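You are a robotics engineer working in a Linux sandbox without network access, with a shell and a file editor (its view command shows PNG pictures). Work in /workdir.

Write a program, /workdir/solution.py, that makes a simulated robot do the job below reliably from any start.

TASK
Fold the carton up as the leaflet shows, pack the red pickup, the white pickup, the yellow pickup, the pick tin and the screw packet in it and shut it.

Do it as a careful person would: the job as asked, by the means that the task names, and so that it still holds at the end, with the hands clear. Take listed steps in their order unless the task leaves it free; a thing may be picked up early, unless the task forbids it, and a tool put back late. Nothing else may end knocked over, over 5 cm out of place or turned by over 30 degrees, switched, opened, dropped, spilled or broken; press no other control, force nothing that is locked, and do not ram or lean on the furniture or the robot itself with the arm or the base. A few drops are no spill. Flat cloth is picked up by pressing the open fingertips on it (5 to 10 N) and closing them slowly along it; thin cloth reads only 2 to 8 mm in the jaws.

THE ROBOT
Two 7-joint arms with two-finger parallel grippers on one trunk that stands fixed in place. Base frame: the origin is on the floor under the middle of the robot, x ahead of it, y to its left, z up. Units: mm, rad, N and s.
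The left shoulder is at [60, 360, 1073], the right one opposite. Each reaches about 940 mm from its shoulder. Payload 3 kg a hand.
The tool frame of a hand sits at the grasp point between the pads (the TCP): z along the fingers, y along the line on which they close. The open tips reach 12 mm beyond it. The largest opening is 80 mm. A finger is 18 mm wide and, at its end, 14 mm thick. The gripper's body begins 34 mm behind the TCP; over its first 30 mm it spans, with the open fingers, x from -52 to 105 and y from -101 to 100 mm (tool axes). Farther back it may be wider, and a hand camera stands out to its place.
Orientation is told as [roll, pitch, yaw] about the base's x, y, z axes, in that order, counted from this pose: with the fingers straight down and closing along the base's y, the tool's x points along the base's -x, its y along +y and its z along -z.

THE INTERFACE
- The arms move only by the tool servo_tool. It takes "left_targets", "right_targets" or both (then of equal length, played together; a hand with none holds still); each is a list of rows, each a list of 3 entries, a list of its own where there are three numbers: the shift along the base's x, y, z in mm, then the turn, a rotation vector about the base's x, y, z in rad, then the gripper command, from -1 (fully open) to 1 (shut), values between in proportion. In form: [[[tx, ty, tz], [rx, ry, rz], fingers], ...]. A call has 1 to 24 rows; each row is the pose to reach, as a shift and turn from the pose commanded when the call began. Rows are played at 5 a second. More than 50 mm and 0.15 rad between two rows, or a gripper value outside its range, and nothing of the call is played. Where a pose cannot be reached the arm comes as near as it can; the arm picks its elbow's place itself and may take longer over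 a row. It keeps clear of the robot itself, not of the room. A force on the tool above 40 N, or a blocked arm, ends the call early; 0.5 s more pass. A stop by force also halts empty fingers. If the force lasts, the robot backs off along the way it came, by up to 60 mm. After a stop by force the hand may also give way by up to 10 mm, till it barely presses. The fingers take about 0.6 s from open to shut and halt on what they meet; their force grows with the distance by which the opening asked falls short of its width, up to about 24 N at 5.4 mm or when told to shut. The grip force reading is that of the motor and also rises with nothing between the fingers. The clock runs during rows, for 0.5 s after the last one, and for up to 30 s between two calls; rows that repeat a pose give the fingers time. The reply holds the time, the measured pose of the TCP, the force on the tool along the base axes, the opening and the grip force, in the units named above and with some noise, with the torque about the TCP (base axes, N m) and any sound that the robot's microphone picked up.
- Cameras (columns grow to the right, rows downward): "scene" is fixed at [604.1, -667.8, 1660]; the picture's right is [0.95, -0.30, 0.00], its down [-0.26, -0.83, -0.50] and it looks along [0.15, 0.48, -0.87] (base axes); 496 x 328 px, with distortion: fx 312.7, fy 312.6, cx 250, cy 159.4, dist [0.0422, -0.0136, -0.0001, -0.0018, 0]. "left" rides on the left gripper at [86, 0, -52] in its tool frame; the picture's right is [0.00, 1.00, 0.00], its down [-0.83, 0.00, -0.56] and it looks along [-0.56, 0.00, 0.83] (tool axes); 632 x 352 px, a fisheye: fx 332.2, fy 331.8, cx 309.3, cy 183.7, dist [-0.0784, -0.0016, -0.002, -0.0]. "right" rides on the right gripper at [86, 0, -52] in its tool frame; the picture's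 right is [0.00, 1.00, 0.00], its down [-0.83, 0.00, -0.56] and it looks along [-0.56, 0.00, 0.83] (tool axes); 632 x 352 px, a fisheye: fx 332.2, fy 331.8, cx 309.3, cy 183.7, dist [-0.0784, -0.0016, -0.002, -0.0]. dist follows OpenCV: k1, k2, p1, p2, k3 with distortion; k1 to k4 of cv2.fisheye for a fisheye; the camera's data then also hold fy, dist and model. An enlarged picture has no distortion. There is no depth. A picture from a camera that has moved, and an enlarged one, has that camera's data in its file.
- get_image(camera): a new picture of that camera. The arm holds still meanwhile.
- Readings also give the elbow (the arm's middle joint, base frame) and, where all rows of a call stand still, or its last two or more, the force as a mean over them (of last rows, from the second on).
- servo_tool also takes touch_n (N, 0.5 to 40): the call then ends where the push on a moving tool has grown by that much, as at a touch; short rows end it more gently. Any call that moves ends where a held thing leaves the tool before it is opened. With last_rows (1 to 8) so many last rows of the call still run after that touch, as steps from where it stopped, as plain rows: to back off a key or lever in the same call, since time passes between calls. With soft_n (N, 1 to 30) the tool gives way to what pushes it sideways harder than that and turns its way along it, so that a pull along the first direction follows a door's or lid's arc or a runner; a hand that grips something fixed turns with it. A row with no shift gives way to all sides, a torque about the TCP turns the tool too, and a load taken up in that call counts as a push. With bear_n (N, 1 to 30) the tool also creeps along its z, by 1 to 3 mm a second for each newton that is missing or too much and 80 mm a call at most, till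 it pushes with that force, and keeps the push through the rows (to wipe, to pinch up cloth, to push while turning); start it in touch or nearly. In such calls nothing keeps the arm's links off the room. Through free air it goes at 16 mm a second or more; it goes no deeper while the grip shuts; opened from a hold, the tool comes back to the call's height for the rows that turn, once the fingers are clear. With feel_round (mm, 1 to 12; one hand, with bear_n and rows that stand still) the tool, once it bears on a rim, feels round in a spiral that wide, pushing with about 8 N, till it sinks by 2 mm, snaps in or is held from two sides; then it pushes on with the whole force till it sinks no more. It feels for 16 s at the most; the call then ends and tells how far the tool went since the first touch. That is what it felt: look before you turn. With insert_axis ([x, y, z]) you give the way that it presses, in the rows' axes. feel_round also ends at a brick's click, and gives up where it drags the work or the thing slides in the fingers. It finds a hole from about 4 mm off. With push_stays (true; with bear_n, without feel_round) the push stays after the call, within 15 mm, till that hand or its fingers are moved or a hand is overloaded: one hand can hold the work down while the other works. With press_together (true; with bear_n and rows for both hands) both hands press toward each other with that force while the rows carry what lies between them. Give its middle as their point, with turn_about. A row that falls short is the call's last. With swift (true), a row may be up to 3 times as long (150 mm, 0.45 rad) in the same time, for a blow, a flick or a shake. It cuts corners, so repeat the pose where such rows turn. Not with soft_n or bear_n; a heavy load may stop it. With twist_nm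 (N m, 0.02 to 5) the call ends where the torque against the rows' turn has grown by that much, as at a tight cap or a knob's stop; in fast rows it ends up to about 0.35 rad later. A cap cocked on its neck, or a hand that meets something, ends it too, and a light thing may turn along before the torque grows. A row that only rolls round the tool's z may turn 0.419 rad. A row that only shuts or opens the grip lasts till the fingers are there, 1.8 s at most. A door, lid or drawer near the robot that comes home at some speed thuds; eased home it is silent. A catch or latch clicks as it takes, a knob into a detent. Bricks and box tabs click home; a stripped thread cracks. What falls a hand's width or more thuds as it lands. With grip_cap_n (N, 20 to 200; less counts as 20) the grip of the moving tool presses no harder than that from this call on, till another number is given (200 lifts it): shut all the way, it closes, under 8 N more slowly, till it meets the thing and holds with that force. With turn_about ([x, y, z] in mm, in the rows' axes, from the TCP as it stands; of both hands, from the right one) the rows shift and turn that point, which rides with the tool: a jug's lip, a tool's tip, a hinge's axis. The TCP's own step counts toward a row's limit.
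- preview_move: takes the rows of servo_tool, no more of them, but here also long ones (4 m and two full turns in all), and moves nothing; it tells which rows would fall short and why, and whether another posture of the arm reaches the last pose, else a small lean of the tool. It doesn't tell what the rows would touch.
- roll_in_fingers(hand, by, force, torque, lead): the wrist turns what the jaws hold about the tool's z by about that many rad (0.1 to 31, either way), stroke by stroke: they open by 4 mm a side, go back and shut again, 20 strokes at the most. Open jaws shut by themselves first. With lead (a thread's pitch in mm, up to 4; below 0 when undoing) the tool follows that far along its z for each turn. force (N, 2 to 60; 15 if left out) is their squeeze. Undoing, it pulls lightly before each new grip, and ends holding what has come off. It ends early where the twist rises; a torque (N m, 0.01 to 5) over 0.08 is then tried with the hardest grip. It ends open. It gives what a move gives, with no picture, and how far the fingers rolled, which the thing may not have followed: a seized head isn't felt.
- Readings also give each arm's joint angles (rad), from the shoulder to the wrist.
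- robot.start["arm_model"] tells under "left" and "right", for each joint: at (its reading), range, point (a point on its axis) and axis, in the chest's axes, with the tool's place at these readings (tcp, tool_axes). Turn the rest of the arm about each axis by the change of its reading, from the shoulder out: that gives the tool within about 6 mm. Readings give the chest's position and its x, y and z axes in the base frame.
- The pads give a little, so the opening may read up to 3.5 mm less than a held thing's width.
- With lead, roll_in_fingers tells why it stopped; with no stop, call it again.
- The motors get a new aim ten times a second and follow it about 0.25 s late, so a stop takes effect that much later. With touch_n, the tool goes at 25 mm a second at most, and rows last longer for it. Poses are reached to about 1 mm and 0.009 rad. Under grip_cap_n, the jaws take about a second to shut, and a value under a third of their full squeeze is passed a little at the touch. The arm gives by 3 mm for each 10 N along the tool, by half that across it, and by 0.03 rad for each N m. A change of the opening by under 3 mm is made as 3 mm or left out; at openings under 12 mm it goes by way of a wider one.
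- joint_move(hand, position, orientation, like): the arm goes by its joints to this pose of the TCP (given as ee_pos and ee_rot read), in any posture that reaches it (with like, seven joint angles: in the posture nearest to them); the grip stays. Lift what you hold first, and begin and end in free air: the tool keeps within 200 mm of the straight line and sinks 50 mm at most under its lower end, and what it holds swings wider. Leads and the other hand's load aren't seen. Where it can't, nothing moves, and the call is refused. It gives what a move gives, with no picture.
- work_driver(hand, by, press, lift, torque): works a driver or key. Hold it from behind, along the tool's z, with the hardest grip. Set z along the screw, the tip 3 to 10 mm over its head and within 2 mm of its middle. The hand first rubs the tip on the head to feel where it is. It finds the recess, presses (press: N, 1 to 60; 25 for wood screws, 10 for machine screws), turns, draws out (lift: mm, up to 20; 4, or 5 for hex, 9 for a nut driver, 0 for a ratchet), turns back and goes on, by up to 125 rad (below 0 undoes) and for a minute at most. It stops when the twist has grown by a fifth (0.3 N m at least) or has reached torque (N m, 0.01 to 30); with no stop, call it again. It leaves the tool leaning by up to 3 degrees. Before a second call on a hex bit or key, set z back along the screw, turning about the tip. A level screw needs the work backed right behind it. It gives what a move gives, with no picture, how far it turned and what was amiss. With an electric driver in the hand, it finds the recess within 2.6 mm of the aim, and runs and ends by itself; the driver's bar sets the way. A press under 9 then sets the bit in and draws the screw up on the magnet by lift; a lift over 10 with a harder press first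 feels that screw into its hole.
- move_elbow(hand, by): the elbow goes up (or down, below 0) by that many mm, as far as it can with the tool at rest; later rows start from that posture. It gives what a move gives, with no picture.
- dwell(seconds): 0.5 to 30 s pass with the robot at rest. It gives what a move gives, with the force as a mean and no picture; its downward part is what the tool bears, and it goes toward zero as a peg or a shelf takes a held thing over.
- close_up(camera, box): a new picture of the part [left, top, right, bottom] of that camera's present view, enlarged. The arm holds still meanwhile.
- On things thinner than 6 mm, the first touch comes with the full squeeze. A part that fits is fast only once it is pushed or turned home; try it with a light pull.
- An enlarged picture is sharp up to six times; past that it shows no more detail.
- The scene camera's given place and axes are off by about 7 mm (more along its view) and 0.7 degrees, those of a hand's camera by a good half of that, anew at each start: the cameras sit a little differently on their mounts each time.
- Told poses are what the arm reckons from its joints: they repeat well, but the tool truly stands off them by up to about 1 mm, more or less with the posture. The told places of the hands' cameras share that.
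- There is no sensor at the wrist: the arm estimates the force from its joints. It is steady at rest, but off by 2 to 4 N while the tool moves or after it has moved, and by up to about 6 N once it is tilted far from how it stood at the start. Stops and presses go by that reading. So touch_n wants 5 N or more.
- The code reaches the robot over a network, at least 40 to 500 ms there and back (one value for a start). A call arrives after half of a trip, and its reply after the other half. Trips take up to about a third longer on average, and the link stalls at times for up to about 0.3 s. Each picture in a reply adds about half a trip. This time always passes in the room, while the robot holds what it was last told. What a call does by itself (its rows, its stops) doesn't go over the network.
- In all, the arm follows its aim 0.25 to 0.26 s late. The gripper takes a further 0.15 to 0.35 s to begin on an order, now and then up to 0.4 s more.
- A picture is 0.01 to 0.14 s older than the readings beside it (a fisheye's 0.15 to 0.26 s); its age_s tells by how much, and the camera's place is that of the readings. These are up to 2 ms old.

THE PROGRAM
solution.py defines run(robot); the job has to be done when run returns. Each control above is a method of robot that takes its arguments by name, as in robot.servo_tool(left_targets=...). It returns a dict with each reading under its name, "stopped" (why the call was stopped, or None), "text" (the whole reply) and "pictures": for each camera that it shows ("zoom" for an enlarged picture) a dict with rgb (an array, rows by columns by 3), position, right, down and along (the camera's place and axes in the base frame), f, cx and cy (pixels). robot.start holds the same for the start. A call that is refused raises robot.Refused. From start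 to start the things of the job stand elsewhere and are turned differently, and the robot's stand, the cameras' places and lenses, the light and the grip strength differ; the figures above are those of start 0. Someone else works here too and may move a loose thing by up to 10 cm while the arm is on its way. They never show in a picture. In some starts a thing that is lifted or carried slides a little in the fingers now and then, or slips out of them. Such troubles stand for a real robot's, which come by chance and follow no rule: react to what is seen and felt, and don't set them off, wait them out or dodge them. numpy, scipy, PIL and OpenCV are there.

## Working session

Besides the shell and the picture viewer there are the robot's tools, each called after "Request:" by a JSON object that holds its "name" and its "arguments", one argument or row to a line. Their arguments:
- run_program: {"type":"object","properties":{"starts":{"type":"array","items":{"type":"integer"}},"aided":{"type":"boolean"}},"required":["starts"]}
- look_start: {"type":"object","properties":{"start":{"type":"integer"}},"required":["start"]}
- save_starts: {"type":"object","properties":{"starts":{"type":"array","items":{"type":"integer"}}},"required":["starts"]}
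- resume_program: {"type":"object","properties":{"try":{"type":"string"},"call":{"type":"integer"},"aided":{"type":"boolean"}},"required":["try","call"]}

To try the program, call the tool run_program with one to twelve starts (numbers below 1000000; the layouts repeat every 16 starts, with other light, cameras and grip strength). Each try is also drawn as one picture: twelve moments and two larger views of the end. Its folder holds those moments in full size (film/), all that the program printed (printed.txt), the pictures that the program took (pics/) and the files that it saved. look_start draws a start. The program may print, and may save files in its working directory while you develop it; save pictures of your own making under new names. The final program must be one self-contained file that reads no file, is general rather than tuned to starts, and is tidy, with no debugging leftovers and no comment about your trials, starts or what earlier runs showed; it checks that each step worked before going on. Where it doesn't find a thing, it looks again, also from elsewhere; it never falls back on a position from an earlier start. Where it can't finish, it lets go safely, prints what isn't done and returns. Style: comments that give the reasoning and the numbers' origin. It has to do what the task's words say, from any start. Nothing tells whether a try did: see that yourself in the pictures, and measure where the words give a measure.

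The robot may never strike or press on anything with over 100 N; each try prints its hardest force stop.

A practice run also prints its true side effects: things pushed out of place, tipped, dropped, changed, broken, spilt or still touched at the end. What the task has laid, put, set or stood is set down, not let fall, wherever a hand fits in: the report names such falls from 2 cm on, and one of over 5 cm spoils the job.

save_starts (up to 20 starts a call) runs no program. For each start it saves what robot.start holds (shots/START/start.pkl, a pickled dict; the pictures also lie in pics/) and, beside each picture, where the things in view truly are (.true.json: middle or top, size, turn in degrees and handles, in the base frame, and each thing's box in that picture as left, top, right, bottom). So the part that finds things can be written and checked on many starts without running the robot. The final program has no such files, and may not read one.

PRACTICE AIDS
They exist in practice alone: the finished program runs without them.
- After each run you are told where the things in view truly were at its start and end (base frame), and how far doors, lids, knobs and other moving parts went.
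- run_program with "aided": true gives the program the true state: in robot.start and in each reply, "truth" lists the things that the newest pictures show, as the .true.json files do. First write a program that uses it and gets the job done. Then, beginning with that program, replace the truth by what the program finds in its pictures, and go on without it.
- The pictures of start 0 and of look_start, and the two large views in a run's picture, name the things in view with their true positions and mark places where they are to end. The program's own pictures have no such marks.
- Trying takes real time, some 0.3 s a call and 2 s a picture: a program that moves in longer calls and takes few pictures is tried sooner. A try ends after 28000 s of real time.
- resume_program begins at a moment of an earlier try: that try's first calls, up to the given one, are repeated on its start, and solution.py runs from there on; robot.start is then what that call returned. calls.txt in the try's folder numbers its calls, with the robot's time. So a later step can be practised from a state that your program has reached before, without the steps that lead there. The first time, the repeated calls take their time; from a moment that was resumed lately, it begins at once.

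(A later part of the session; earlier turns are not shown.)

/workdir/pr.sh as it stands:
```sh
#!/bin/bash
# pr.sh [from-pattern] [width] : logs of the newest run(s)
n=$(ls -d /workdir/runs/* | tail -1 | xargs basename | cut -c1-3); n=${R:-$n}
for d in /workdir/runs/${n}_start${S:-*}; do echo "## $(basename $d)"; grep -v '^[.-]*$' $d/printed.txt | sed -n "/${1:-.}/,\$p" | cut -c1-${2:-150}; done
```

```bash
cd /workdir; ./pr.sh . 200
```

```text
## 069_start15
restored 068_start15 fold_ears
== fold_ears call 80 t185
  see83 r q0.85 595 -286 -0.6 err 0.3 -0.5 -0.6 BEn-4/-6 Sn83/82 Sf83/82
   fold_3 e[-0 0 0] F[-2 3 -0] w0 Sn91 Sf82 BEn10 BEf-5 FEn-5 FEf-4 d -1 0 1
   fold_6 e[-1 -1 0] F[-5 -3 -0] w0 Sn91 Sf82 BEn18 BEf-5 FEn-5 FEf-4 d -1 0 1
   fold_9 e[-0 -3 1] F[-4 -11 3] w0 Sn100 Sf82 BEn43 BEf-5 FEn-5 FEf-4 d -0 1 1
   fold_12 e[-0 1 0] F[0 -3 -3] w0 Sn89 Sf82 BEn80 BEf-5 FEn-5 FEf-4 d 1 1 1
   fold_15 e[-0 1 0] F[-2 -3 -0] w0 Sn92 Sf82 BEn111 BEf-5 FEn-5 FEf-4 d 3 3 2
   fold_18 e[-1 1 1] F[0 -1 2] w0 Sn80 Sf82 BEn141 BEf-5 FEn-5 FEf-4 d 3 3 2
   fold_21 e[-0 -0 0] F[0 0 0] w0 Sn74 Sf82 BEn144 BEf-5 FEn-5 FEf-4 d 3 3 2
   fold_24 e[-0 1 -0] F[1 2 1] w0 Sn71 Sf82 BEn98 BEf-5 FEn-5 FEf-4 d 3 3 2
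   fold_27 e[-1 1 -0] F[1 1 2] w0 Sn70 Sf82 BEn83 BEf-5 FEn-5 FEf-4 d 3 3 2
   fold_28 e[-0 1 0] F[-1 1 -2] w0 Sn70 Sf82 BEn83 BEf-5 FEn-5 FEf-4 d 3 3 2
  see97 r q0.82 598 -284 0.6 err 0.5 -1.4 -0.4 BEn80/83 Sn72/70 Sf83/82
  see100 r q0.84 599 -284 0.5 err 0.7 0.1 -0.5 BEf-4/-5 Sn72/70 Sf83/82
   fold_3 e[-0 1 0] F[0 2 -0] w0 Sn70 Sf91 BEn83 BEf9 FEn-5 FEf-4 d -1 -0 1
   fold_6 e[-0 -1 1] F[4 -4 -1] w0 Sn70 Sf91 BEn83 BEf20 FEn-5 FEf-4 d -1 -0 1
   fold_9 e[0 -1 2] F[2 -6 0] w0 Sn70 Sf97 BEn83 BEf48 FEn-5 FEf-4 d -2 1 1
   fold_12 e[-1 0 0] F[-1 -2 -2] w0 Sn70 Sf88 BEn83 BEf81 FEn-5 FEf-4 d -2 1 1
   fold_15 e[-0 1 0] F[1 -2 0] w0 Sn70 Sf90 BEn82 BEf108 FEn-5 FEf-4 d -2 1 1
   fold_18 e[-1 1 0] F[-1 -2 2] w0 Sn70 Sf82 BEn82 BEf137 FEn-5 FEf-4 d -2 1 1
   fold_21 e[0 1 2] F[-3 -1 2] w0 Sn70 Sf82 BEn82 BEf148 FEn-5 FEf-4 d -2 1 1
   fold_24 e[0 1 0] F[-1 1 -1] w0 Sn70 Sf76 BEn82 BEf98 FEn-5 FEf-4 d -2 1 1
   fold_27 e[-1 1 0] F[-1 1 0] w0 Sn70 Sf75 BEn82 BEf84 FEn-5 FEf-4 d -2 1 1
   fold_28 e[-0 1 1] F[-2 2 -3] w0 Sn70 Sf75 BEn82 BEf84 FEn-5 FEf-4 d -2 1 1
  see114 r q0.87 598 -284 0.3 err 0.8 -1.3 -0.7 BEf83/84 Sn72/70 Sf77/75
  see121 l q0.89 598 -283 0.3 err 1.1 0.6 -0.7 FEf-5/-4 Sn72/70 Sf77/75
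   fold_3 e[-0 0 0] F[4 0 1] w0 Sn70 Sf86 BEn82 BEf84 FEn-5 FEf10 d -1 -1 1
   fold_6 e[0 0 0] F[4 2 1] w0 Sn70 Sf92 BEn82 BEf84 FEn-5 FEf29 d -1 -1 1
   fold_9 e[0 0 0] F[3 2 1] w0 Sn70 Sf92 BEn82 BEf84 FEn-5 FEf48 d -1 -1 1
   fold_12 e[-0 -0 -0] F[2 3 1] w0 Sn70 Sf84 BEn82 BEf84 FEn-5 FEf80 d -1 -1 1
   fold_15 e[0 -0 -0] F[2 1 0] w0 Sn70 Sf80 BEn82 BEf84 FEn-5 FEf105 d -1 -1 1
   fold_18 e[-0 -0 0] F[-0 0 0] w0 Sn70 Sf80 BEn82 BEf84 FEn-5 FEf132 d -1 -1 1
   fold_21 e[0 0 0] F[2 2 1] w0 Sn70 Sf75 BEn82 BEf84 FEn-5 FEf140 d -1 -1 1
   fold_24 e[0 0 0] F[3 0 -0] w0 Sn70 Sf73 BEn82 BEf84 FEn-5 FEf96 d -1 -1 1
   fold_27 e[-0 -0 0] F[1 -1 1] w0 Sn70 Sf73 BEn82 BEf84 FEn-5 FEf80 d -1 -1 1
   fold_28 e[-0 -1 0] F[3 1 0] w0 Sn70 Sf73 BEn82 BEf84 FEn-5 FEf80 d -1 -1 1
  see135 l q0.92 598 -284 0.4 err 1.2 0.3 -0.6 FEf80/80 Sn73/70 Sf75/73
  see138 l q0.92 598 -284 0.3 err 1.2 0.2 -0.7 FEn-5/-5 Sn73/70 Sf75/73
   fold_3 e[0 -0 0] F[-1 0 2] w0 Sn88 Sf73 BEn82 BEf84 FEn10 FEf80 d -1 -0 1
   fold_6 e[1 0 -0] F[-1 0 1] w0 Sn92 Sf73 BEn82 BEf84 FEn27 FEf80 d -1 -0 1
   fold_9 e[0 -0 0] F[1 3 -0] w0 Sn90 Sf73 BEn82 BEf84 FEn51 FEf80 d -1 -0 1
   fold_12 e[-0 -0 -0] F[1 3 1] w0 Sn81 Sf73 BEn82 BEf84 FEn79 FEf80 d -1 -0 1
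   fold_15 e[-0 -0 0] F[1 3 1] w0 Sn83 Sf73 BEn82 BEf84 FEn104 FEf80 d -1 -0 1
   fold_18 e[-0 -0 0] F[1 3 2] w0 Sn82 Sf73 BEn82 BEf84 FEn132 FEf80 d -1 -0 1
   fold_21 e[0 -0 0] F[2 2 1] w0 Sn78 Sf73 BEn82 BEf84 FEn139 FEf80 d -1 -0 1
   fold_24 e[-0 0 -0] F[2 -2 -0] w0 Sn74 Sf73 BEn82 BEf84 FEn94 FEf80 d -1 -0 1
   fold_27 e[-0 -1 0] F[1 0 1] w0 Sn74 Sf73 BEn82 BEf84 FEn79 FEf80 d -1 -0 1
   fold_28 e[-0 -0 -0] F[2 -1 -1] w0 Sn74 Sf73 BEn82 BEf84 FEn79 FEf80 d -1 -0 1
  see152 l q0.92 598 -284 0.4 err 1.2 0.1 -0.6 FEn78/79 Sn74/74 Sf75/73
== end call 152 t311
```

```bash
cd /workdir && ls && wc -l src/*.py && cat src/a_base.py src/b_model.py
```

```text
__pycache__
coll.py
dev.py
dr
dry.py
dry2.py
dry_hooks.py
dv.py
kin.py
lib0.py
m.py
m2.py
m3.py
m4.py
m5.py
m6.py
m7.py
mk
mk.sh
model.py
mont.py
ob.py
p1.py
p2.py
p3.py
p4.py
p5.py
pics
pr.sh
runs
shots
solution.py
src
start0
t1.py
t2.py
t3.py
t4.py
t5.py
v
vis.py
   57 src/a_base.py
  123 src/b_model.py
  246 src/c_vision.py
  157 src/d_hands.py
  254 src/e_setup.py
  206 src/f_tray.py
   89 src/z_dev.py
 1132 total
"""Folds the roll-end mailer as the leaflet shows, packs five things in it and shuts it.

Units are mm, degrees and N. The carton frame has its origin under the middle of the base, +y toward
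the front wall (the one that rolls over), -y toward the lid and z up. The carton is worked with its
front toward the left arm, so "near" is its side at -x and "far" its side at +x.
"""
import math
import re

import cv2
import numpy as np
from scipy.spatial.transform import Rotation

LEFT, RIGHT = 'left', 'right'
EX, EY, UP = np.eye(3)


class Trouble(Exception):
    """A step did not work out; the message says how."""


# ---------------------------------------------------------------- geometry

def vec(*parts):
    return np.array(parts, float)


def unit(v):
    return v / np.linalg.norm(v, axis=-1, keepdims=True)


def sin(angle):
    return math.sin(math.radians(angle))


def cos(angle):
    return math.cos(math.radians(angle))


def turn(rotation_vector):
    """The rotation matrix of a rotation vector whose length is in degrees."""
    return cv2.Rodrigues(np.radians(rotation_vector))[0]


def between(a, b):
    """The rotation vector (rad, base axes) that takes the axes a to the axes b."""
    return Rotation.from_matrix(b @ a.T).as_rotvec()


def swing(start, toward, angle):
    """The direction `start`, turned by `angle` toward the direction at right angles to it."""
    return start * cos(angle) + toward * sin(angle)


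def wrap(angle, period=360):
    return (angle + period / 2) % period - period / 2


# ---------------------------------------------------------------- the carton

CARD = 3.0          # thickness; this and the outlines were measured on enlarged pictures of the blank
HALF = 86.5         # middle of the base to each of its creases
WALL = 49.5         # a wall, crease to crease
LID = 161.5
WING = 41.0
FLAP = 41.5
FRONT_EAR, BACK_EAR = 84.0, -82.0       # y of the ears' creases
NEAR, FAR = -1, 1


def blank_panels():
    """name -> (parent, a point of its crease, the way out from the crease, outline), as the blank lies flat."""
    def mirrored(*points):
        return list(points) + [(-x, y) for x, y in points[::-1]]

    panels = {
        'base': (None, None, None, mirrored((86.5, -86.5), (86.5, 86.5))),
        'front': ('base', (0, 86.5), (0, 1), mirrored((86.5, 86.5), (86.5, 136))),
        'top': ('front', (0, 136), (0, 1), mirrored((83, 136), (83, 142))),
        'inner': ('top', (0, 142), (0, 1),
                  mirrored((83.5, 142), (81, 189.7), (66, 189.7), (66, 192.8), (30, 192.8), (30, 189.7))),
        'back': ('base', (0, -86.5), (0, -1), mirrored((86.5, -136), (86.5, -86.5))),
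        'lid': ('back', (0, -136), (0, -1), mirrored((82, -297.5), (82, -136))),
        'flap': ('lid', (0, -297.5), (0, -1), mirrored((66.2, -339), (76.2, -297.5)))}
    for s in (NEAR, FAR):
        def sided(*points):
            return [(s * x, y) for x, y in points][::s]

        panels['side', s] = ('base', (s * 86.5, 0), (s, 0),
                             sided((86.5, -82), (135.5, -82), (135.5, 84), (86.5, 84)))
        panels['front ear', s] = (('side', s), (0, 84), (0, 1),
                                  sided((89, 84), (133.5, 84), (133.5, 123), (123.5, 143.3), (89, 143.3)))
        panels['back ear', s] = (('side', s), (0, -82), (0, -1),
                                 sided((89, -139.8), (123.5, -139.8), (133.5, -119.5), (133.5, -82), (89, -82)))
        panels['wing', s] = ('lid', (s * 82, 0), (s, 0),
                             sided((82, -291.5), (122.8, -276), (122.8, -183.5), (103, -152.3), (93, -143), (82, -140.5)))
    return panels


PANELS = blank_panels()
CREASES = [name for name in PANELS if name != 'base']


def panels_beyond(creases):
    """The numbers of the panels that move with these creases."""
    moved = set(creases)
    for name, (parent, *_) in PANELS.items():
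        if parent in moved:
            moved.add(name)
    return [i for i, name in enumerate(PANELS) if name in moved]


def panel_map():
    """Which panel each half millimetre of the flat blank belongs to (-1: none), from (-150, -350) on."""
    labels = np.full((1120, 600), -1, np.int32)
    for i, (*_, outline) in enumerate(PANELS.values()):
        cv2.fillPoly(labels, [np.int32((vec(*outline) + (150, 350)) * 2)], i)
    return labels


def outline_samples(step=6):
    """Points along all panels' edges: the panel's number, the point, the way out, and what is joined on there."""
    rows = []
    for i, (*_, outline) in enumerate(PANELS.values()):
        for a, b in zip(vec(*outline), np.roll(outline, -1, 0)):
            length = np.linalg.norm(b - a)
            count = int((length - 2) / step)
            dx, dy = (b - a) / length
            rows += [(i, *(a + (b - a) * (k + 1) / (count + 1)), CARD / 2, dy, -dx, 0) for k in range(count)]
    rows = np.array(rows)
    beyond = np.int32((rows[:, 1:3] + 1.2 * rows[:, 4:6] + (150, 350)) * 2)
    return rows[:, 0].astype(int), rows[:, 1:4], rows[:, 4:], PANEL_MAP[beyond[:, 1], beyond[:, 0]]


PANEL_MAP = panel_map()
EDGE_PANEL, EDGE_POINT, EDGE_OUT, EDGE_NEIGHBOUR = outline_samples()


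class Carton(dict):
    """Where the carton is ('x', 'y', 'z', 'yaw') and how far each crease is folded."""

    @classmethod
    def flat(cls, x, y, z, yaw):
        return cls(dict.fromkeys(CREASES, 0.0), x=x, y=y, z=z, yaw=yaw)

    def changed(self, changes):
        return Carton({**self, **changes})

    @property
    def axes(self):
        return turn(UP * self['yaw'])

    def place(self, x, y, z):
        """A point of the carton frame, in the base frame."""
        return vec(self['x'], self['y'], self['z']) + self.axes @ vec(x, y, z)

    def frames(self):
        """For each panel, the rotation and the shift that take its flat points to the base frame."""
        done = {}
        for name, (parent, crease, out, _) in PANELS.items():
            if parent is None:
                done[name] = self.axes, self.place(0, 0, 0)
            else:
                axes, shift = done[parent]
                pivot = vec(*crease, CARD / 2)
                fold = turn(vec(out[1], -out[0], 0) * self[name])
                done[name] = axes @ fold, shift + axes @ (pivot - fold @ pivot)
        return np.array([f[0] for f in done.values()]), np.array([f[1] for f in done.values()])

    def first_hit(self, eye, targets):
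        """Which share of the way from the eye to each target is free of card (inf: all of it and beyond)."""
        nearest = np.full(len(targets), np.inf)
        for i, (axes, shift) in enumerate(zip(*self.frames())):
            start, way = (eye - shift) @ axes, (targets - eye) @ axes
            share = (CARD / 2 - start[2]) / np.where(way[:, 2] == 0, 1e-9, way[:, 2])
            cell = np.clip((start[:2] + share[:, None] * way[:, :2] + (150, 350)) * 2, 0, (599, 1119)).astype(int)
            hit = (PANEL_MAP[cell[:, 1], cell[:, 0]] == i) & (share > 0)
            nearest[hit] = np.minimum(nearest, share)[hit]
        return nearest
```

```bash
cd /workdir && cat src/d_hands.py src/e_setup.py
```

```text
# ---------------------------------------------------------------- the hands

TIP = 12.6              # the fingers end this far beyond the TCP
FINGER = 13.6           # a finger's end is this thick ...
HALF_FINGER = 9.0       # ... and twice this wide
OPEN = 80.0
GIVE = 0.6              # mm that the aim has to lie under a surface for each newton of push
SHOULDER = {LEFT: vec(60, 360, 0), RIGHT: vec(60, -360, 0)}
DOWN_AXES = np.diag([-1.0, 1.0, -1.0])
MID_YAW = {LEFT: -85, RIGHT: 50}        # the middle of what each wrist can turn through over the table


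class Blocked(Trouble):
    """A move was ended by too much force, or could not be reached."""


class Slipped(Trouble):
    """What a hand held has left it."""


def pointing(yaw, lean_x=0, lean_y=0):
    """Tool axes: fingers down, turned by yaw, with the wrist leaning toward +x and +y.

    At yaw 0 the jaws close along y and the camera is on the -x side; at 90 they close along x, camera at -y.
    """
    return turn(vec(-lean_y, lean_x, 0)) @ turn(UP * yaw) @ DOWN_AXES


def yaw_and_lean(hand, axes):
    """The inverse of pointing(), with the yaw counted within this wrist's range."""
    wrist = -axes[:, 2]
    lean = unit(wrist * (1, 1, 0) + 1e-12) * math.degrees(math.acos(min(wrist[2], 1)))
    upright = turn(vec(lean[1], -lean[0], 0)) @ axes @ DOWN_AXES
    yaw = math.degrees(math.atan2(upright[1, 0], upright[0, 0]))
    return vec(MID_YAW[hand] + wrap(yaw - MID_YAW[hand]), lean[0], lean[1])


def leading(axes, direction, opening=0):
    """The fingertips' corner (or the middle of their edge) that leads in this direction, from the TCP."""
    corners = np.array([axes @ vec(x, y * (opening / 2 + FINGER), TIP)
                        for x in (-HALF_FINGER, HALF_FINGER) for y in (-1, 1)])
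    ahead = corners @ direction
    return corners[ahead > ahead.max() - 0.3].mean(0)


def to(tcp=None, axes=None, opening=None, mm=45, deg=8, wait=0):
    """One leg of a move: its end (None: as before), how far a row may go (5 rows a second), a pause after it."""
    return tcp, axes, opening, mm, deg, wait


class Hands:
    """Moves the hands to absolute poses, and keeps the poses last commanded, from which rows are counted."""

    def __init__(self, robot):
        self.robot = robot
        self.reading = robot.start
        self.clicks = 0
        self.tcp, self.axes, self.opening = {}, {}, {}
        for hand in (LEFT, RIGHT):
            self.tcp[hand], self.axes[hand] = self.measured(hand)
            self.opening[hand] = self.width(hand)

    def measured(self, hand):
        return (vec(*self.reading[hand + '_ee_pos']),
                Rotation.from_euler('xyz', self.reading[hand + '_ee_rot']).as_matrix() @ DOWN_AXES)

    def width(self, hand):
        return self.reading[hand + '_grip_width']

    def force(self, hand):
        return vec(*self.reading[hand + '_contact_force'])

    def lag(self, hand):
        """How far the hand is held off its aim; a finer sign of contact than the force estimate."""
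        return self.measured(hand)[0] - self.tcp[hand]

    def go(self, hand, *legs, **options):
        return self.together({hand: legs}, **options)

    def rows(self, paths):
        """Cut the legs of the hands' paths, which run side by side, into rows."""
        rows = [{hand: (self.tcp[hand], self.axes[hand], self.opening[hand]) for hand in paths}]
        for legs in zip(*paths.values()):
            count, pause, spans = 1, 0, {}
            for hand, (tcp, axes, opening, mm, deg, wait) in zip(paths, legs):
                tcp0, axes0, opening0 = rows[-1][hand]
                shift = np.zeros(3) if tcp is None else tcp - tcp0
                twist = np.zeros(3) if axes is None else np.degrees(between(axes0, axes))
                spans[hand] = tcp0, shift, axes0, twist, opening0 if opening is None else opening
                count = max(count, math.ceil(max(np.linalg.norm(shift) / mm, np.linalg.norm(twist) / deg) - 1e-6))
                pause = max(pause, round(wait * 5))
            rows += [{hand: (tcp + shift * share, turn(twist * share) @ axes, opening)
                      for hand, (tcp, shift, axes, twist, opening) in spans.items()}
                     for share in [(k + 1) / count for k in range(count)] + [1] * pause]
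        return rows[1:]

    def together(self, paths, carrying=False, **options):
        """Play the paths. Returns True if they were ended by a touch that was asked for."""
        rows = self.rows(paths)
        while rows:
            # A row's turn is a rotation vector from the call's start, so a call must stay well under half a turn.
            part = [row for row in rows[:24]
                    if all(np.linalg.norm(between(self.axes[h], row[h][1])) < 2.6 for h in paths)]
            targets = {h + '_targets': [[list(row[h][0] - self.tcp[h]), list(between(self.axes[h], row[h][1])),
                                         float(np.clip(1 - row[h][2] / 40, -1, 1))] for row in part] for h in paths}
            try:
                self.reading = self.robot.servo_tool(**targets, **options)
            except self.robot.Refused as refusal:
                raise Blocked(f'a move was refused: {refusal}')
            self.clicks += str(self.reading.get('heard', '')).count('click')
            stop = self.reading['stopped'] or ''
            at = re.search(r'in row (\d+)', stop)
            done = min(int(at.group(1)), len(part)) if at else len(part)
            for hand in paths:
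                self.tcp[hand], self.axes[hand], self.opening[hand] = part[done - 1][hand]
            rows = rows[done:]
            if 'as was asked' in stop:      # touches are made straight down, and the aim stays on that line
                for hand in paths:
                    self.tcp[hand] = vec(*self.tcp[hand][:2], self.measured(hand)[0][2])
                return True
            if stop or 'out of reach' in self.reading['text']:
                for hand in paths:
                    self.tcp[hand], self.axes[hand] = self.measured(hand)
                if 'left the tool' not in stop:
                    raise Blocked(stop or 'a pose was out of reach')
                if carrying:
                    raise Slipped('it slipped out of the fingers')
                # Card that springs away under a finger is told in the same words: go on from here.
                rows = self.rows({h: [to(*(rows or part[-1:])[0][h], mm=3, deg=3)] for h in paths}) + rows[1:]
        return False

    def travel(self, hand, tcp, axes, opening, over):
        """Go to a pose through free air: up to the height `over`, across, and down."""
        start, end = yaw_and_lean(hand, self.axes[hand]), yaw_and_lean(hand, axes)
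        first, last = (vec(p[0], p[1], max(p[2], over)) for p in (self.tcp[hand], tcp))
        parts = 1 + int(abs(end[0] - start[0]) // 90)       # so that the wrist turns the way that it can
        across = [to(first + (last - first) * k / parts, pointing(*(start + (end - start) * k / parts)), opening)
                  for k in range(1, parts + 1)]
        self.go(hand, to(first, mm=25), *across, to(tcp, axes, mm=25))

    def swing_elbow(self, hand, by):
        """Swing the elbow to the robot's right by about so many rad, with the tool at rest in free air."""
        like = vec(*self.reading[hand + '_joint angles']) + by * vec(-1, 0.2, 1, 0, -1.5, 0.2, 1)
        try:
            self.reading = self.robot.joint_move(
                hand=hand, position=list(self.tcp[hand]), like=list(like),
                orientation=list(Rotation.from_matrix(self.axes[hand] @ DOWN_AXES).as_euler('xyz')))
        except self.robot.Refused as refusal:
            raise Blocked(f'a move was refused: {refusal}')
        self.tcp[hand], self.axes[hand] = self.measured(hand)

    def relieve(self, hand):
        """The legs that take the push out of a hand gently, so that nothing springs when it leaves."""
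        tcp = self.measured(hand)[0]
        return to(tcp, mm=5), to(tcp + UP * 4, mm=5)


# ---------------------------------------------------------------- the job

POSE_SPREAD = {'x': 15, 'y': 15, 'yaw': 4}
OVERHANG_AT = 62        # the blank is folded with its middle this far in from the table's front edge


class Bench:
    """What is known of the table and the carton, and the looks and small moves that all steps share."""

    def __init__(self, robot):
        self.robot = robot
        self.hands = Hands(robot)
        self.mount = {hand: dict.fromkeys(MOUNT, 0.0) for hand in (LEFT, RIGHT)}
        self.mat = {}
        self.pressing = {}          # the hands that hold card down, and at which point
        self.carton = None
        self.front = None           # the table's front edge, as a frame with +x across the table
        self.room = None            # in that frame, the y up to which the table is clear beyond the carton

    # -- small moves, given in the carton frame

    def axes(self, yaw, lean_x=0, lean_y=0):
        return self.carton.axes @ pointing(yaw, lean_x, lean_y)

    def height(self, above):
        return self.carton['z'] + above

    def park(self, hand):
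        """Out of the other hand's way, and of its camera's."""
        side = 1 if hand == LEFT else -1
        place = vec(520, 200 if hand == LEFT else -560, 1020)
        self.hands.travel(hand, place, pointing(-90 * side), OPEN, over=self.hands.tcp[hand][2] + 60)

    def press(self, hand, point, axes, opening, force, over=110):
        """Hold the card down with the fingertips."""
        if hand in self.pressing:
            return
        tcp = self.carton.place(*point) - leading(axes, -UP, opening)
        self.hands.travel(hand, tcp + UP * 20, axes, opening, self.height(over))
        # A pressing arm creeps away from its shoulder by a quarter of its give, so aim that much nearer.
        inward = unit((SHOULDER[hand] - tcp) * (1, 1, 0))
        self.hands.go(hand, to(tcp + UP * 5, mm=15), to(tcp + (inward / 4 - UP) * force * GIVE, mm=2))
        if self.hands.lag(hand)[2] < force * GIVE / 3:
            raise Trouble('the holding hand found nothing to press on')
        self.pressing[hand] = point

    def lift_off(self, hand, by=80):
        self.pressing.pop(hand, None)
        self.hands.go(hand, *self.hands.relieve(hand), to(self.hands.measured(hand)[0] + UP * by, mm=30))

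    def let_go(self):
        """After trouble: take the pushes out, open what is pinched and draw both hands back along their fingers."""
        for hand in (RIGHT, LEFT):
            try:
                if hand in self.pressing:
                    self.lift_off(hand)
                    continue
                tcp, axes = self.hands.measured(hand)
                if self.carton and tcp[2] < self.height(200):
                    pinches = self.hands.opening[hand] < self.hands.width(hand) - 1.5
                    self.hands.go(hand, to(tcp, opening=self.hands.width(hand) + 14 * pinches, mm=5, wait=0.6),
                                  to(tcp - axes[:, 2] * 60, mm=12), to(tcp - axes[:, 2] * 60 + UP * 30))
            except Blocked:
                continue

    def achieve(self, what, is_done, act, tries=3):
        """Act till the check passes. After a blocked move the hands are taken off and the step starts afresh."""
        reason = 'it did not stay'
        for attempt in range(tries + 1):
            try:
                if is_done():
                    return
                if attempt < tries:
                    act(attempt)
            except Trouble as trouble:
                reason = trouble
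                self.let_go()
        raise Trouble(f'{what} ({reason})')

    # -- looks

    def view(self, hand):
        # A picture is up to 0.26 s older than the readings, so the arm has to have stood still before.
        self.hands.go(hand, to(wait=0.2))
        picture = self.robot.get_image(camera=hand)['pictures'][hand]
        if hand not in self.mat:
            self.mat[hand] = mat_tint(picture['rgb'])
        return View(picture, self.mount[hand], self.mat[hand])

    def view_from(self, hand, tcp, axes, over=110):
        self.hands.travel(hand, tcp, axes, OPEN, self.height(over))
        return self.view(hand)

    def observe(self, hand, point, angles, scans=(), loose=()):
        """Look at the carton from a pose in its own frame, and bring its place and creases up to date.

        `scans` maps the creases whose angle is in doubt to their possible range; those in `loose` are only refined.
        """
        views = []
        for shift in (vec(0, 0, 0), vec(-30, 0, 60), vec(30, 0, 110)):      # from elsewhere, if it isn't found
            views.append(self.view_from(hand, self.carton.place(*(shift + point)), self.axes(*angles)))
            carton, share = self.interpret(views, self.carton, dict(scans), loose)
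            if share < 0.6:     # someone may have moved it
                moved, _ = search_carton(views[-1], self.carton, np.arange(-45, 46, 3), 140)
                carton, share = max((carton, share), self.interpret(views, moved, dict(scans), loose),
                                    key=lambda result: result[1])
            if share >= 0.4:
                self.carton = carton
                return views[-1]
        raise Trouble('the carton is not where it was, nor near there')

    @staticmethod
    def interpret(views, expected, scans, loose):
        """The carton's place and the creases' angles mislead each other, so each is tried first in turn."""
        results = []
        for carton in (fit_carton(views, expected, POSE_SPREAD, reaches=(16, 8, 4), ignore=scans)[0], Carton(expected)):
            for crease, (low, high) in scans.items():
                carton[crease] = scan_crease(views, carton, crease, np.arange(low, high + 1, 2.0))
            spreads = {**POSE_SPREAD, **dict.fromkeys([*scans, *loose], 5)}
            results.append(fit_carton(views, carton, spreads, reaches=(8, 4, 3)))
        return max(results, key=lambda result: result[1])

    # -- finding the blank

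    def find_blank(self):
        """Look over the table ahead for the flat blank, at any turn and on any usual table height."""
        for x, y in ((720, -240), (700, 0), (680, -460)):
            self.hands.travel(RIGHT, vec(x, y, 1030), pointing(0, 20), OPEN, over=1030)
            view = self.view(RIGHT)
            found = [search_carton(view, Carton.flat(x, y, z, 0), np.arange(-180, 180, 4), 260)
                     for z in (700, 740, 780)]
            blank, share = fit_carton([view], max(found, key=lambda result: result[1])[0],
                                      {'x': 50, 'y': 50, 'z': 30, 'yaw': 10}, reaches=(20, 14, 8, 4, 3))
            if share > 0.55:
                self.carton = blank
                return view
        raise Trouble('the blank was not found')

    def survey(self):
        """Find the blank, and use its known outline to learn how the right camera really sits."""
        self.park(LEFT)
        views = [self.find_blank()]
        middle = self.carton.place(0, -75, 0)
        for shift, angles in (((-30, -30, 160), (90, -10, -15)), ((-90, 0, 220), (180, -10, 0)),
                              ((-40, 60, 200), (90, 0, 0))):
            views.append(self.view_from(RIGHT, middle + shift, pointing(*angles)))
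        spreads = {'x': 50, 'y': 50, 'yaw': 10}
        self.carton, _ = fit_carton(views, self.carton, {**spreads, 'z': 30}, [self.mount[RIGHT]], (20, 12, 6, 3))
        # Pictures can't tell a lower table from a camera set further back; a touch does.
        tcp = self.carton.place(0, 0, CARD + TIP)
        self.hands.travel(RIGHT, tcp + UP * 25, pointing(90), 0, self.height(110))
        if not self.hands.go(RIGHT, to(tcp + UP * 12, mm=5), to(tcp - UP * 20, mm=1.2), touch_n=6):
            raise Trouble('the table was not felt')
        self.hands.go(RIGHT, to(self.hands.tcp[RIGHT] - UP * 3, mm=1.5, wait=0.4))
        self.carton['z'] = self.hands.measured(RIGHT)[0][2] - TIP - CARD + 0.3 * self.hands.lag(RIGHT)[2]
        self.report('touch', RIGHT, ())
        self.lift_off(RIGHT)
        self.carton, _ = fit_carton(views, self.carton, spreads, [self.mount[RIGHT]], (12, 6, 3, 3))
        if min(fit_carton([view], self.carton, POSE_SPREAD, reaches=(3,))[1] for view in views) < 0.45:
            raise Trouble('the pictures of the blank do not agree')
        x, yaw = table_front(views, self.carton['z'])
        self.front = Carton.flat(x, 0, self.carton['z'], yaw)
        self.room = self.clear_up_to(views)

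    def on_table(self):
        """The carton's distance in from the table's front edge, its place along it and its turn against it."""
        x, y, _ = self.front.axes.T @ (self.carton.place(0, 0, 0) - self.front.place(0, 0, 0))
        return x, y, wrap(self.carton['yaw'] - self.front['yaw'])

    def laid_at(self, x, y, yaw=0):
        """The carton as it would lie at such a place on the table."""
        x, y, _ = self.front.place(x, y, 0)
        return self.carton.changed({'x': x, 'y': y, 'yaw': self.front['yaw'] + yaw})

    def clear_up_to(self, views):
        """How far toward the left the strip of table that the carton needs shows bare mat (or the carton)."""
        step, start = 3.0, self.on_table()[1]
        grid = table_grid((32, 200), (start, start + 420), 0, step) @ self.front.axes.T + self.front.place(0, 0, 0)
        clear = np.zeros(grid.shape[:2], bool)
        for view in views:
            clear |= np.logical_and(*view.shows_mat(grid))
        covered = np.isfinite(self.carton.first_hit(views[-1].camera()[0], grid.reshape(-1, 3))).reshape(clear.shape)
        clear |= cv2.dilate(covered.astype(np.uint8), np.ones((5, 5))) > 0
        taken = cv2.morphologyEx((~clear).astype(np.uint8), cv2.MORPH_OPEN, np.ones((4, 4))).any(1)
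        return start + step * (taken.argmax() if taken.any() else len(taken))

    # -- bringing the blank to the table's edge

    def shove(self, contacts, goal):
        """Push the blank to the goal with the two open fingers on these two points of its edge."""
        a, b = vec(*contacts[0], 0), vec(*contacts[1], 0)
        way = np.cross(UP, unit(b - a))
        opening = np.linalg.norm(b - a) - FINGER
        yaw = wrap(math.degrees(math.atan2(way[1], way[0])) - 45, 180) + 45
        # Leaning the way of the push makes the fingertips' lowest edge lead, which the 3 mm card needs.
        axes = pointing(yaw, *(way[:2] * (18 if way[0] < -0.5 else 6)))

        def pose(carton, back=0):
            turned = carton.axes @ axes
            tip = turned @ vec(HALF_FINGER * np.sign(axes[:, 0] @ way), 0, TIP)
            return carton.place(*((a + b) / 2 - way * back)) - tip, turned

        tcp, turned = pose(self.carton, back=9)
        self.hands.travel(RIGHT, tcp + UP * 25, turned, opening, self.height(90))
        self.hands.go(RIGHT, to(tcp + UP * 5, mm=15), to(tcp, mm=2), to(pose(self.carton)[0], mm=4),
                      to(*pose(goal), mm=8, deg=1.7), to(pose(goal, back=6)[0] + UP * 3, mm=6),
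                      to(pose(goal, back=6)[0] + UP * 60))
        self.carton = goal

    def next_shove(self):
        """Which edge to push and where to, or None if the blank lies right."""
        x, y, yaw = self.on_table()
        far_side = (135.5, -22), (133.5, -112)
        # The front end must clear what lies beyond it; farther right than -295 the left hand can't reach the base.
        y_most = min(self.room - 205, -160)
        y_least = min(-295, y_most - 16)
        if abs(yaw) > 7 and x > OVERHANG_AT + 15:
            # Pushed about 150 mm off its middle, the blank turns about a point as far off on the other side.
            contacts, pivot = (((122.8, -190), (122.8, -268)), 70) if yaw > 0 else (((135.5, 30), (133.5, 116)), -225)
            if np.linalg.norm((self.carton.place(*contacts[0], 0) - SHOULDER[RIGHT])[:2]) > 800:
                return far_side[::-1], self.laid_at(x - 45 * cos(yaw), y - 45 * sin(yaw), yaw * 0.85)
            left = yaw - np.clip(yaw, -22, 22)
            return (sorted(contacts, key=lambda p: p[1]),
                    self.laid_at(x - pivot * (sin(yaw) - sin(left)), y + pivot * (cos(yaw) - cos(left)), left))
        if y > y_most:
            return ((45, 192.8), (-45, 192.8)), self.laid_at(x, max(y_most - 12, (y_most + y_least) / 2))
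        if y < y_least:
            return ((-45, -339), (45, -339)), self.laid_at(x, min(y_least + 25, (y_most + y_least) / 2))
        if x < OVERHANG_AT - 5 or (abs(yaw) > 2.5 and x < OVERHANG_AT + 3):
            return ((-135.5, -22), (-133.5, -112)), self.laid_at(OVERHANG_AT + 8 + 3 * abs(yaw), y)
        if x > OVERHANG_AT + 3:
            return far_side[::-1], self.laid_at(OVERHANG_AT, y)
        return None

    def lay_blank(self):
        """Lay the blank square to the table, its near edges over the front edge, where a finger gets under them."""
        def lies_right():
            self.observe(RIGHT, (10, -50, 230), (0, 15, 0))
            return self.next_shove() is None

        self.achieve('laying the blank at the edge', lies_right, lambda _: self.shove(*self.next_shove()), tries=10)

    def calibrate_left(self):
        """The blank's place is known by now, so its outline tells how the left camera sits."""
        self.park(RIGHT)
        views = [self.view_from(LEFT, self.carton.place(*point), self.axes(*angles))
                 for point, angles in (((20, 90, 210), (0, 10, 10)), ((10, 110, 190), (-90, 0, 0)),
                                       ((-20, 110, 210), (-170, -10, 10)))]
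        self.carton, share = fit_carton(views, self.carton, {'x': 0.2, 'y': 0.2, 'yaw': 0.05}, [self.mount[LEFT]],
                                        (24, 20, 12, 6, 3, 3))
        if share < 0.5:
            raise Trouble("the left camera's pictures of the blank do not agree")
```

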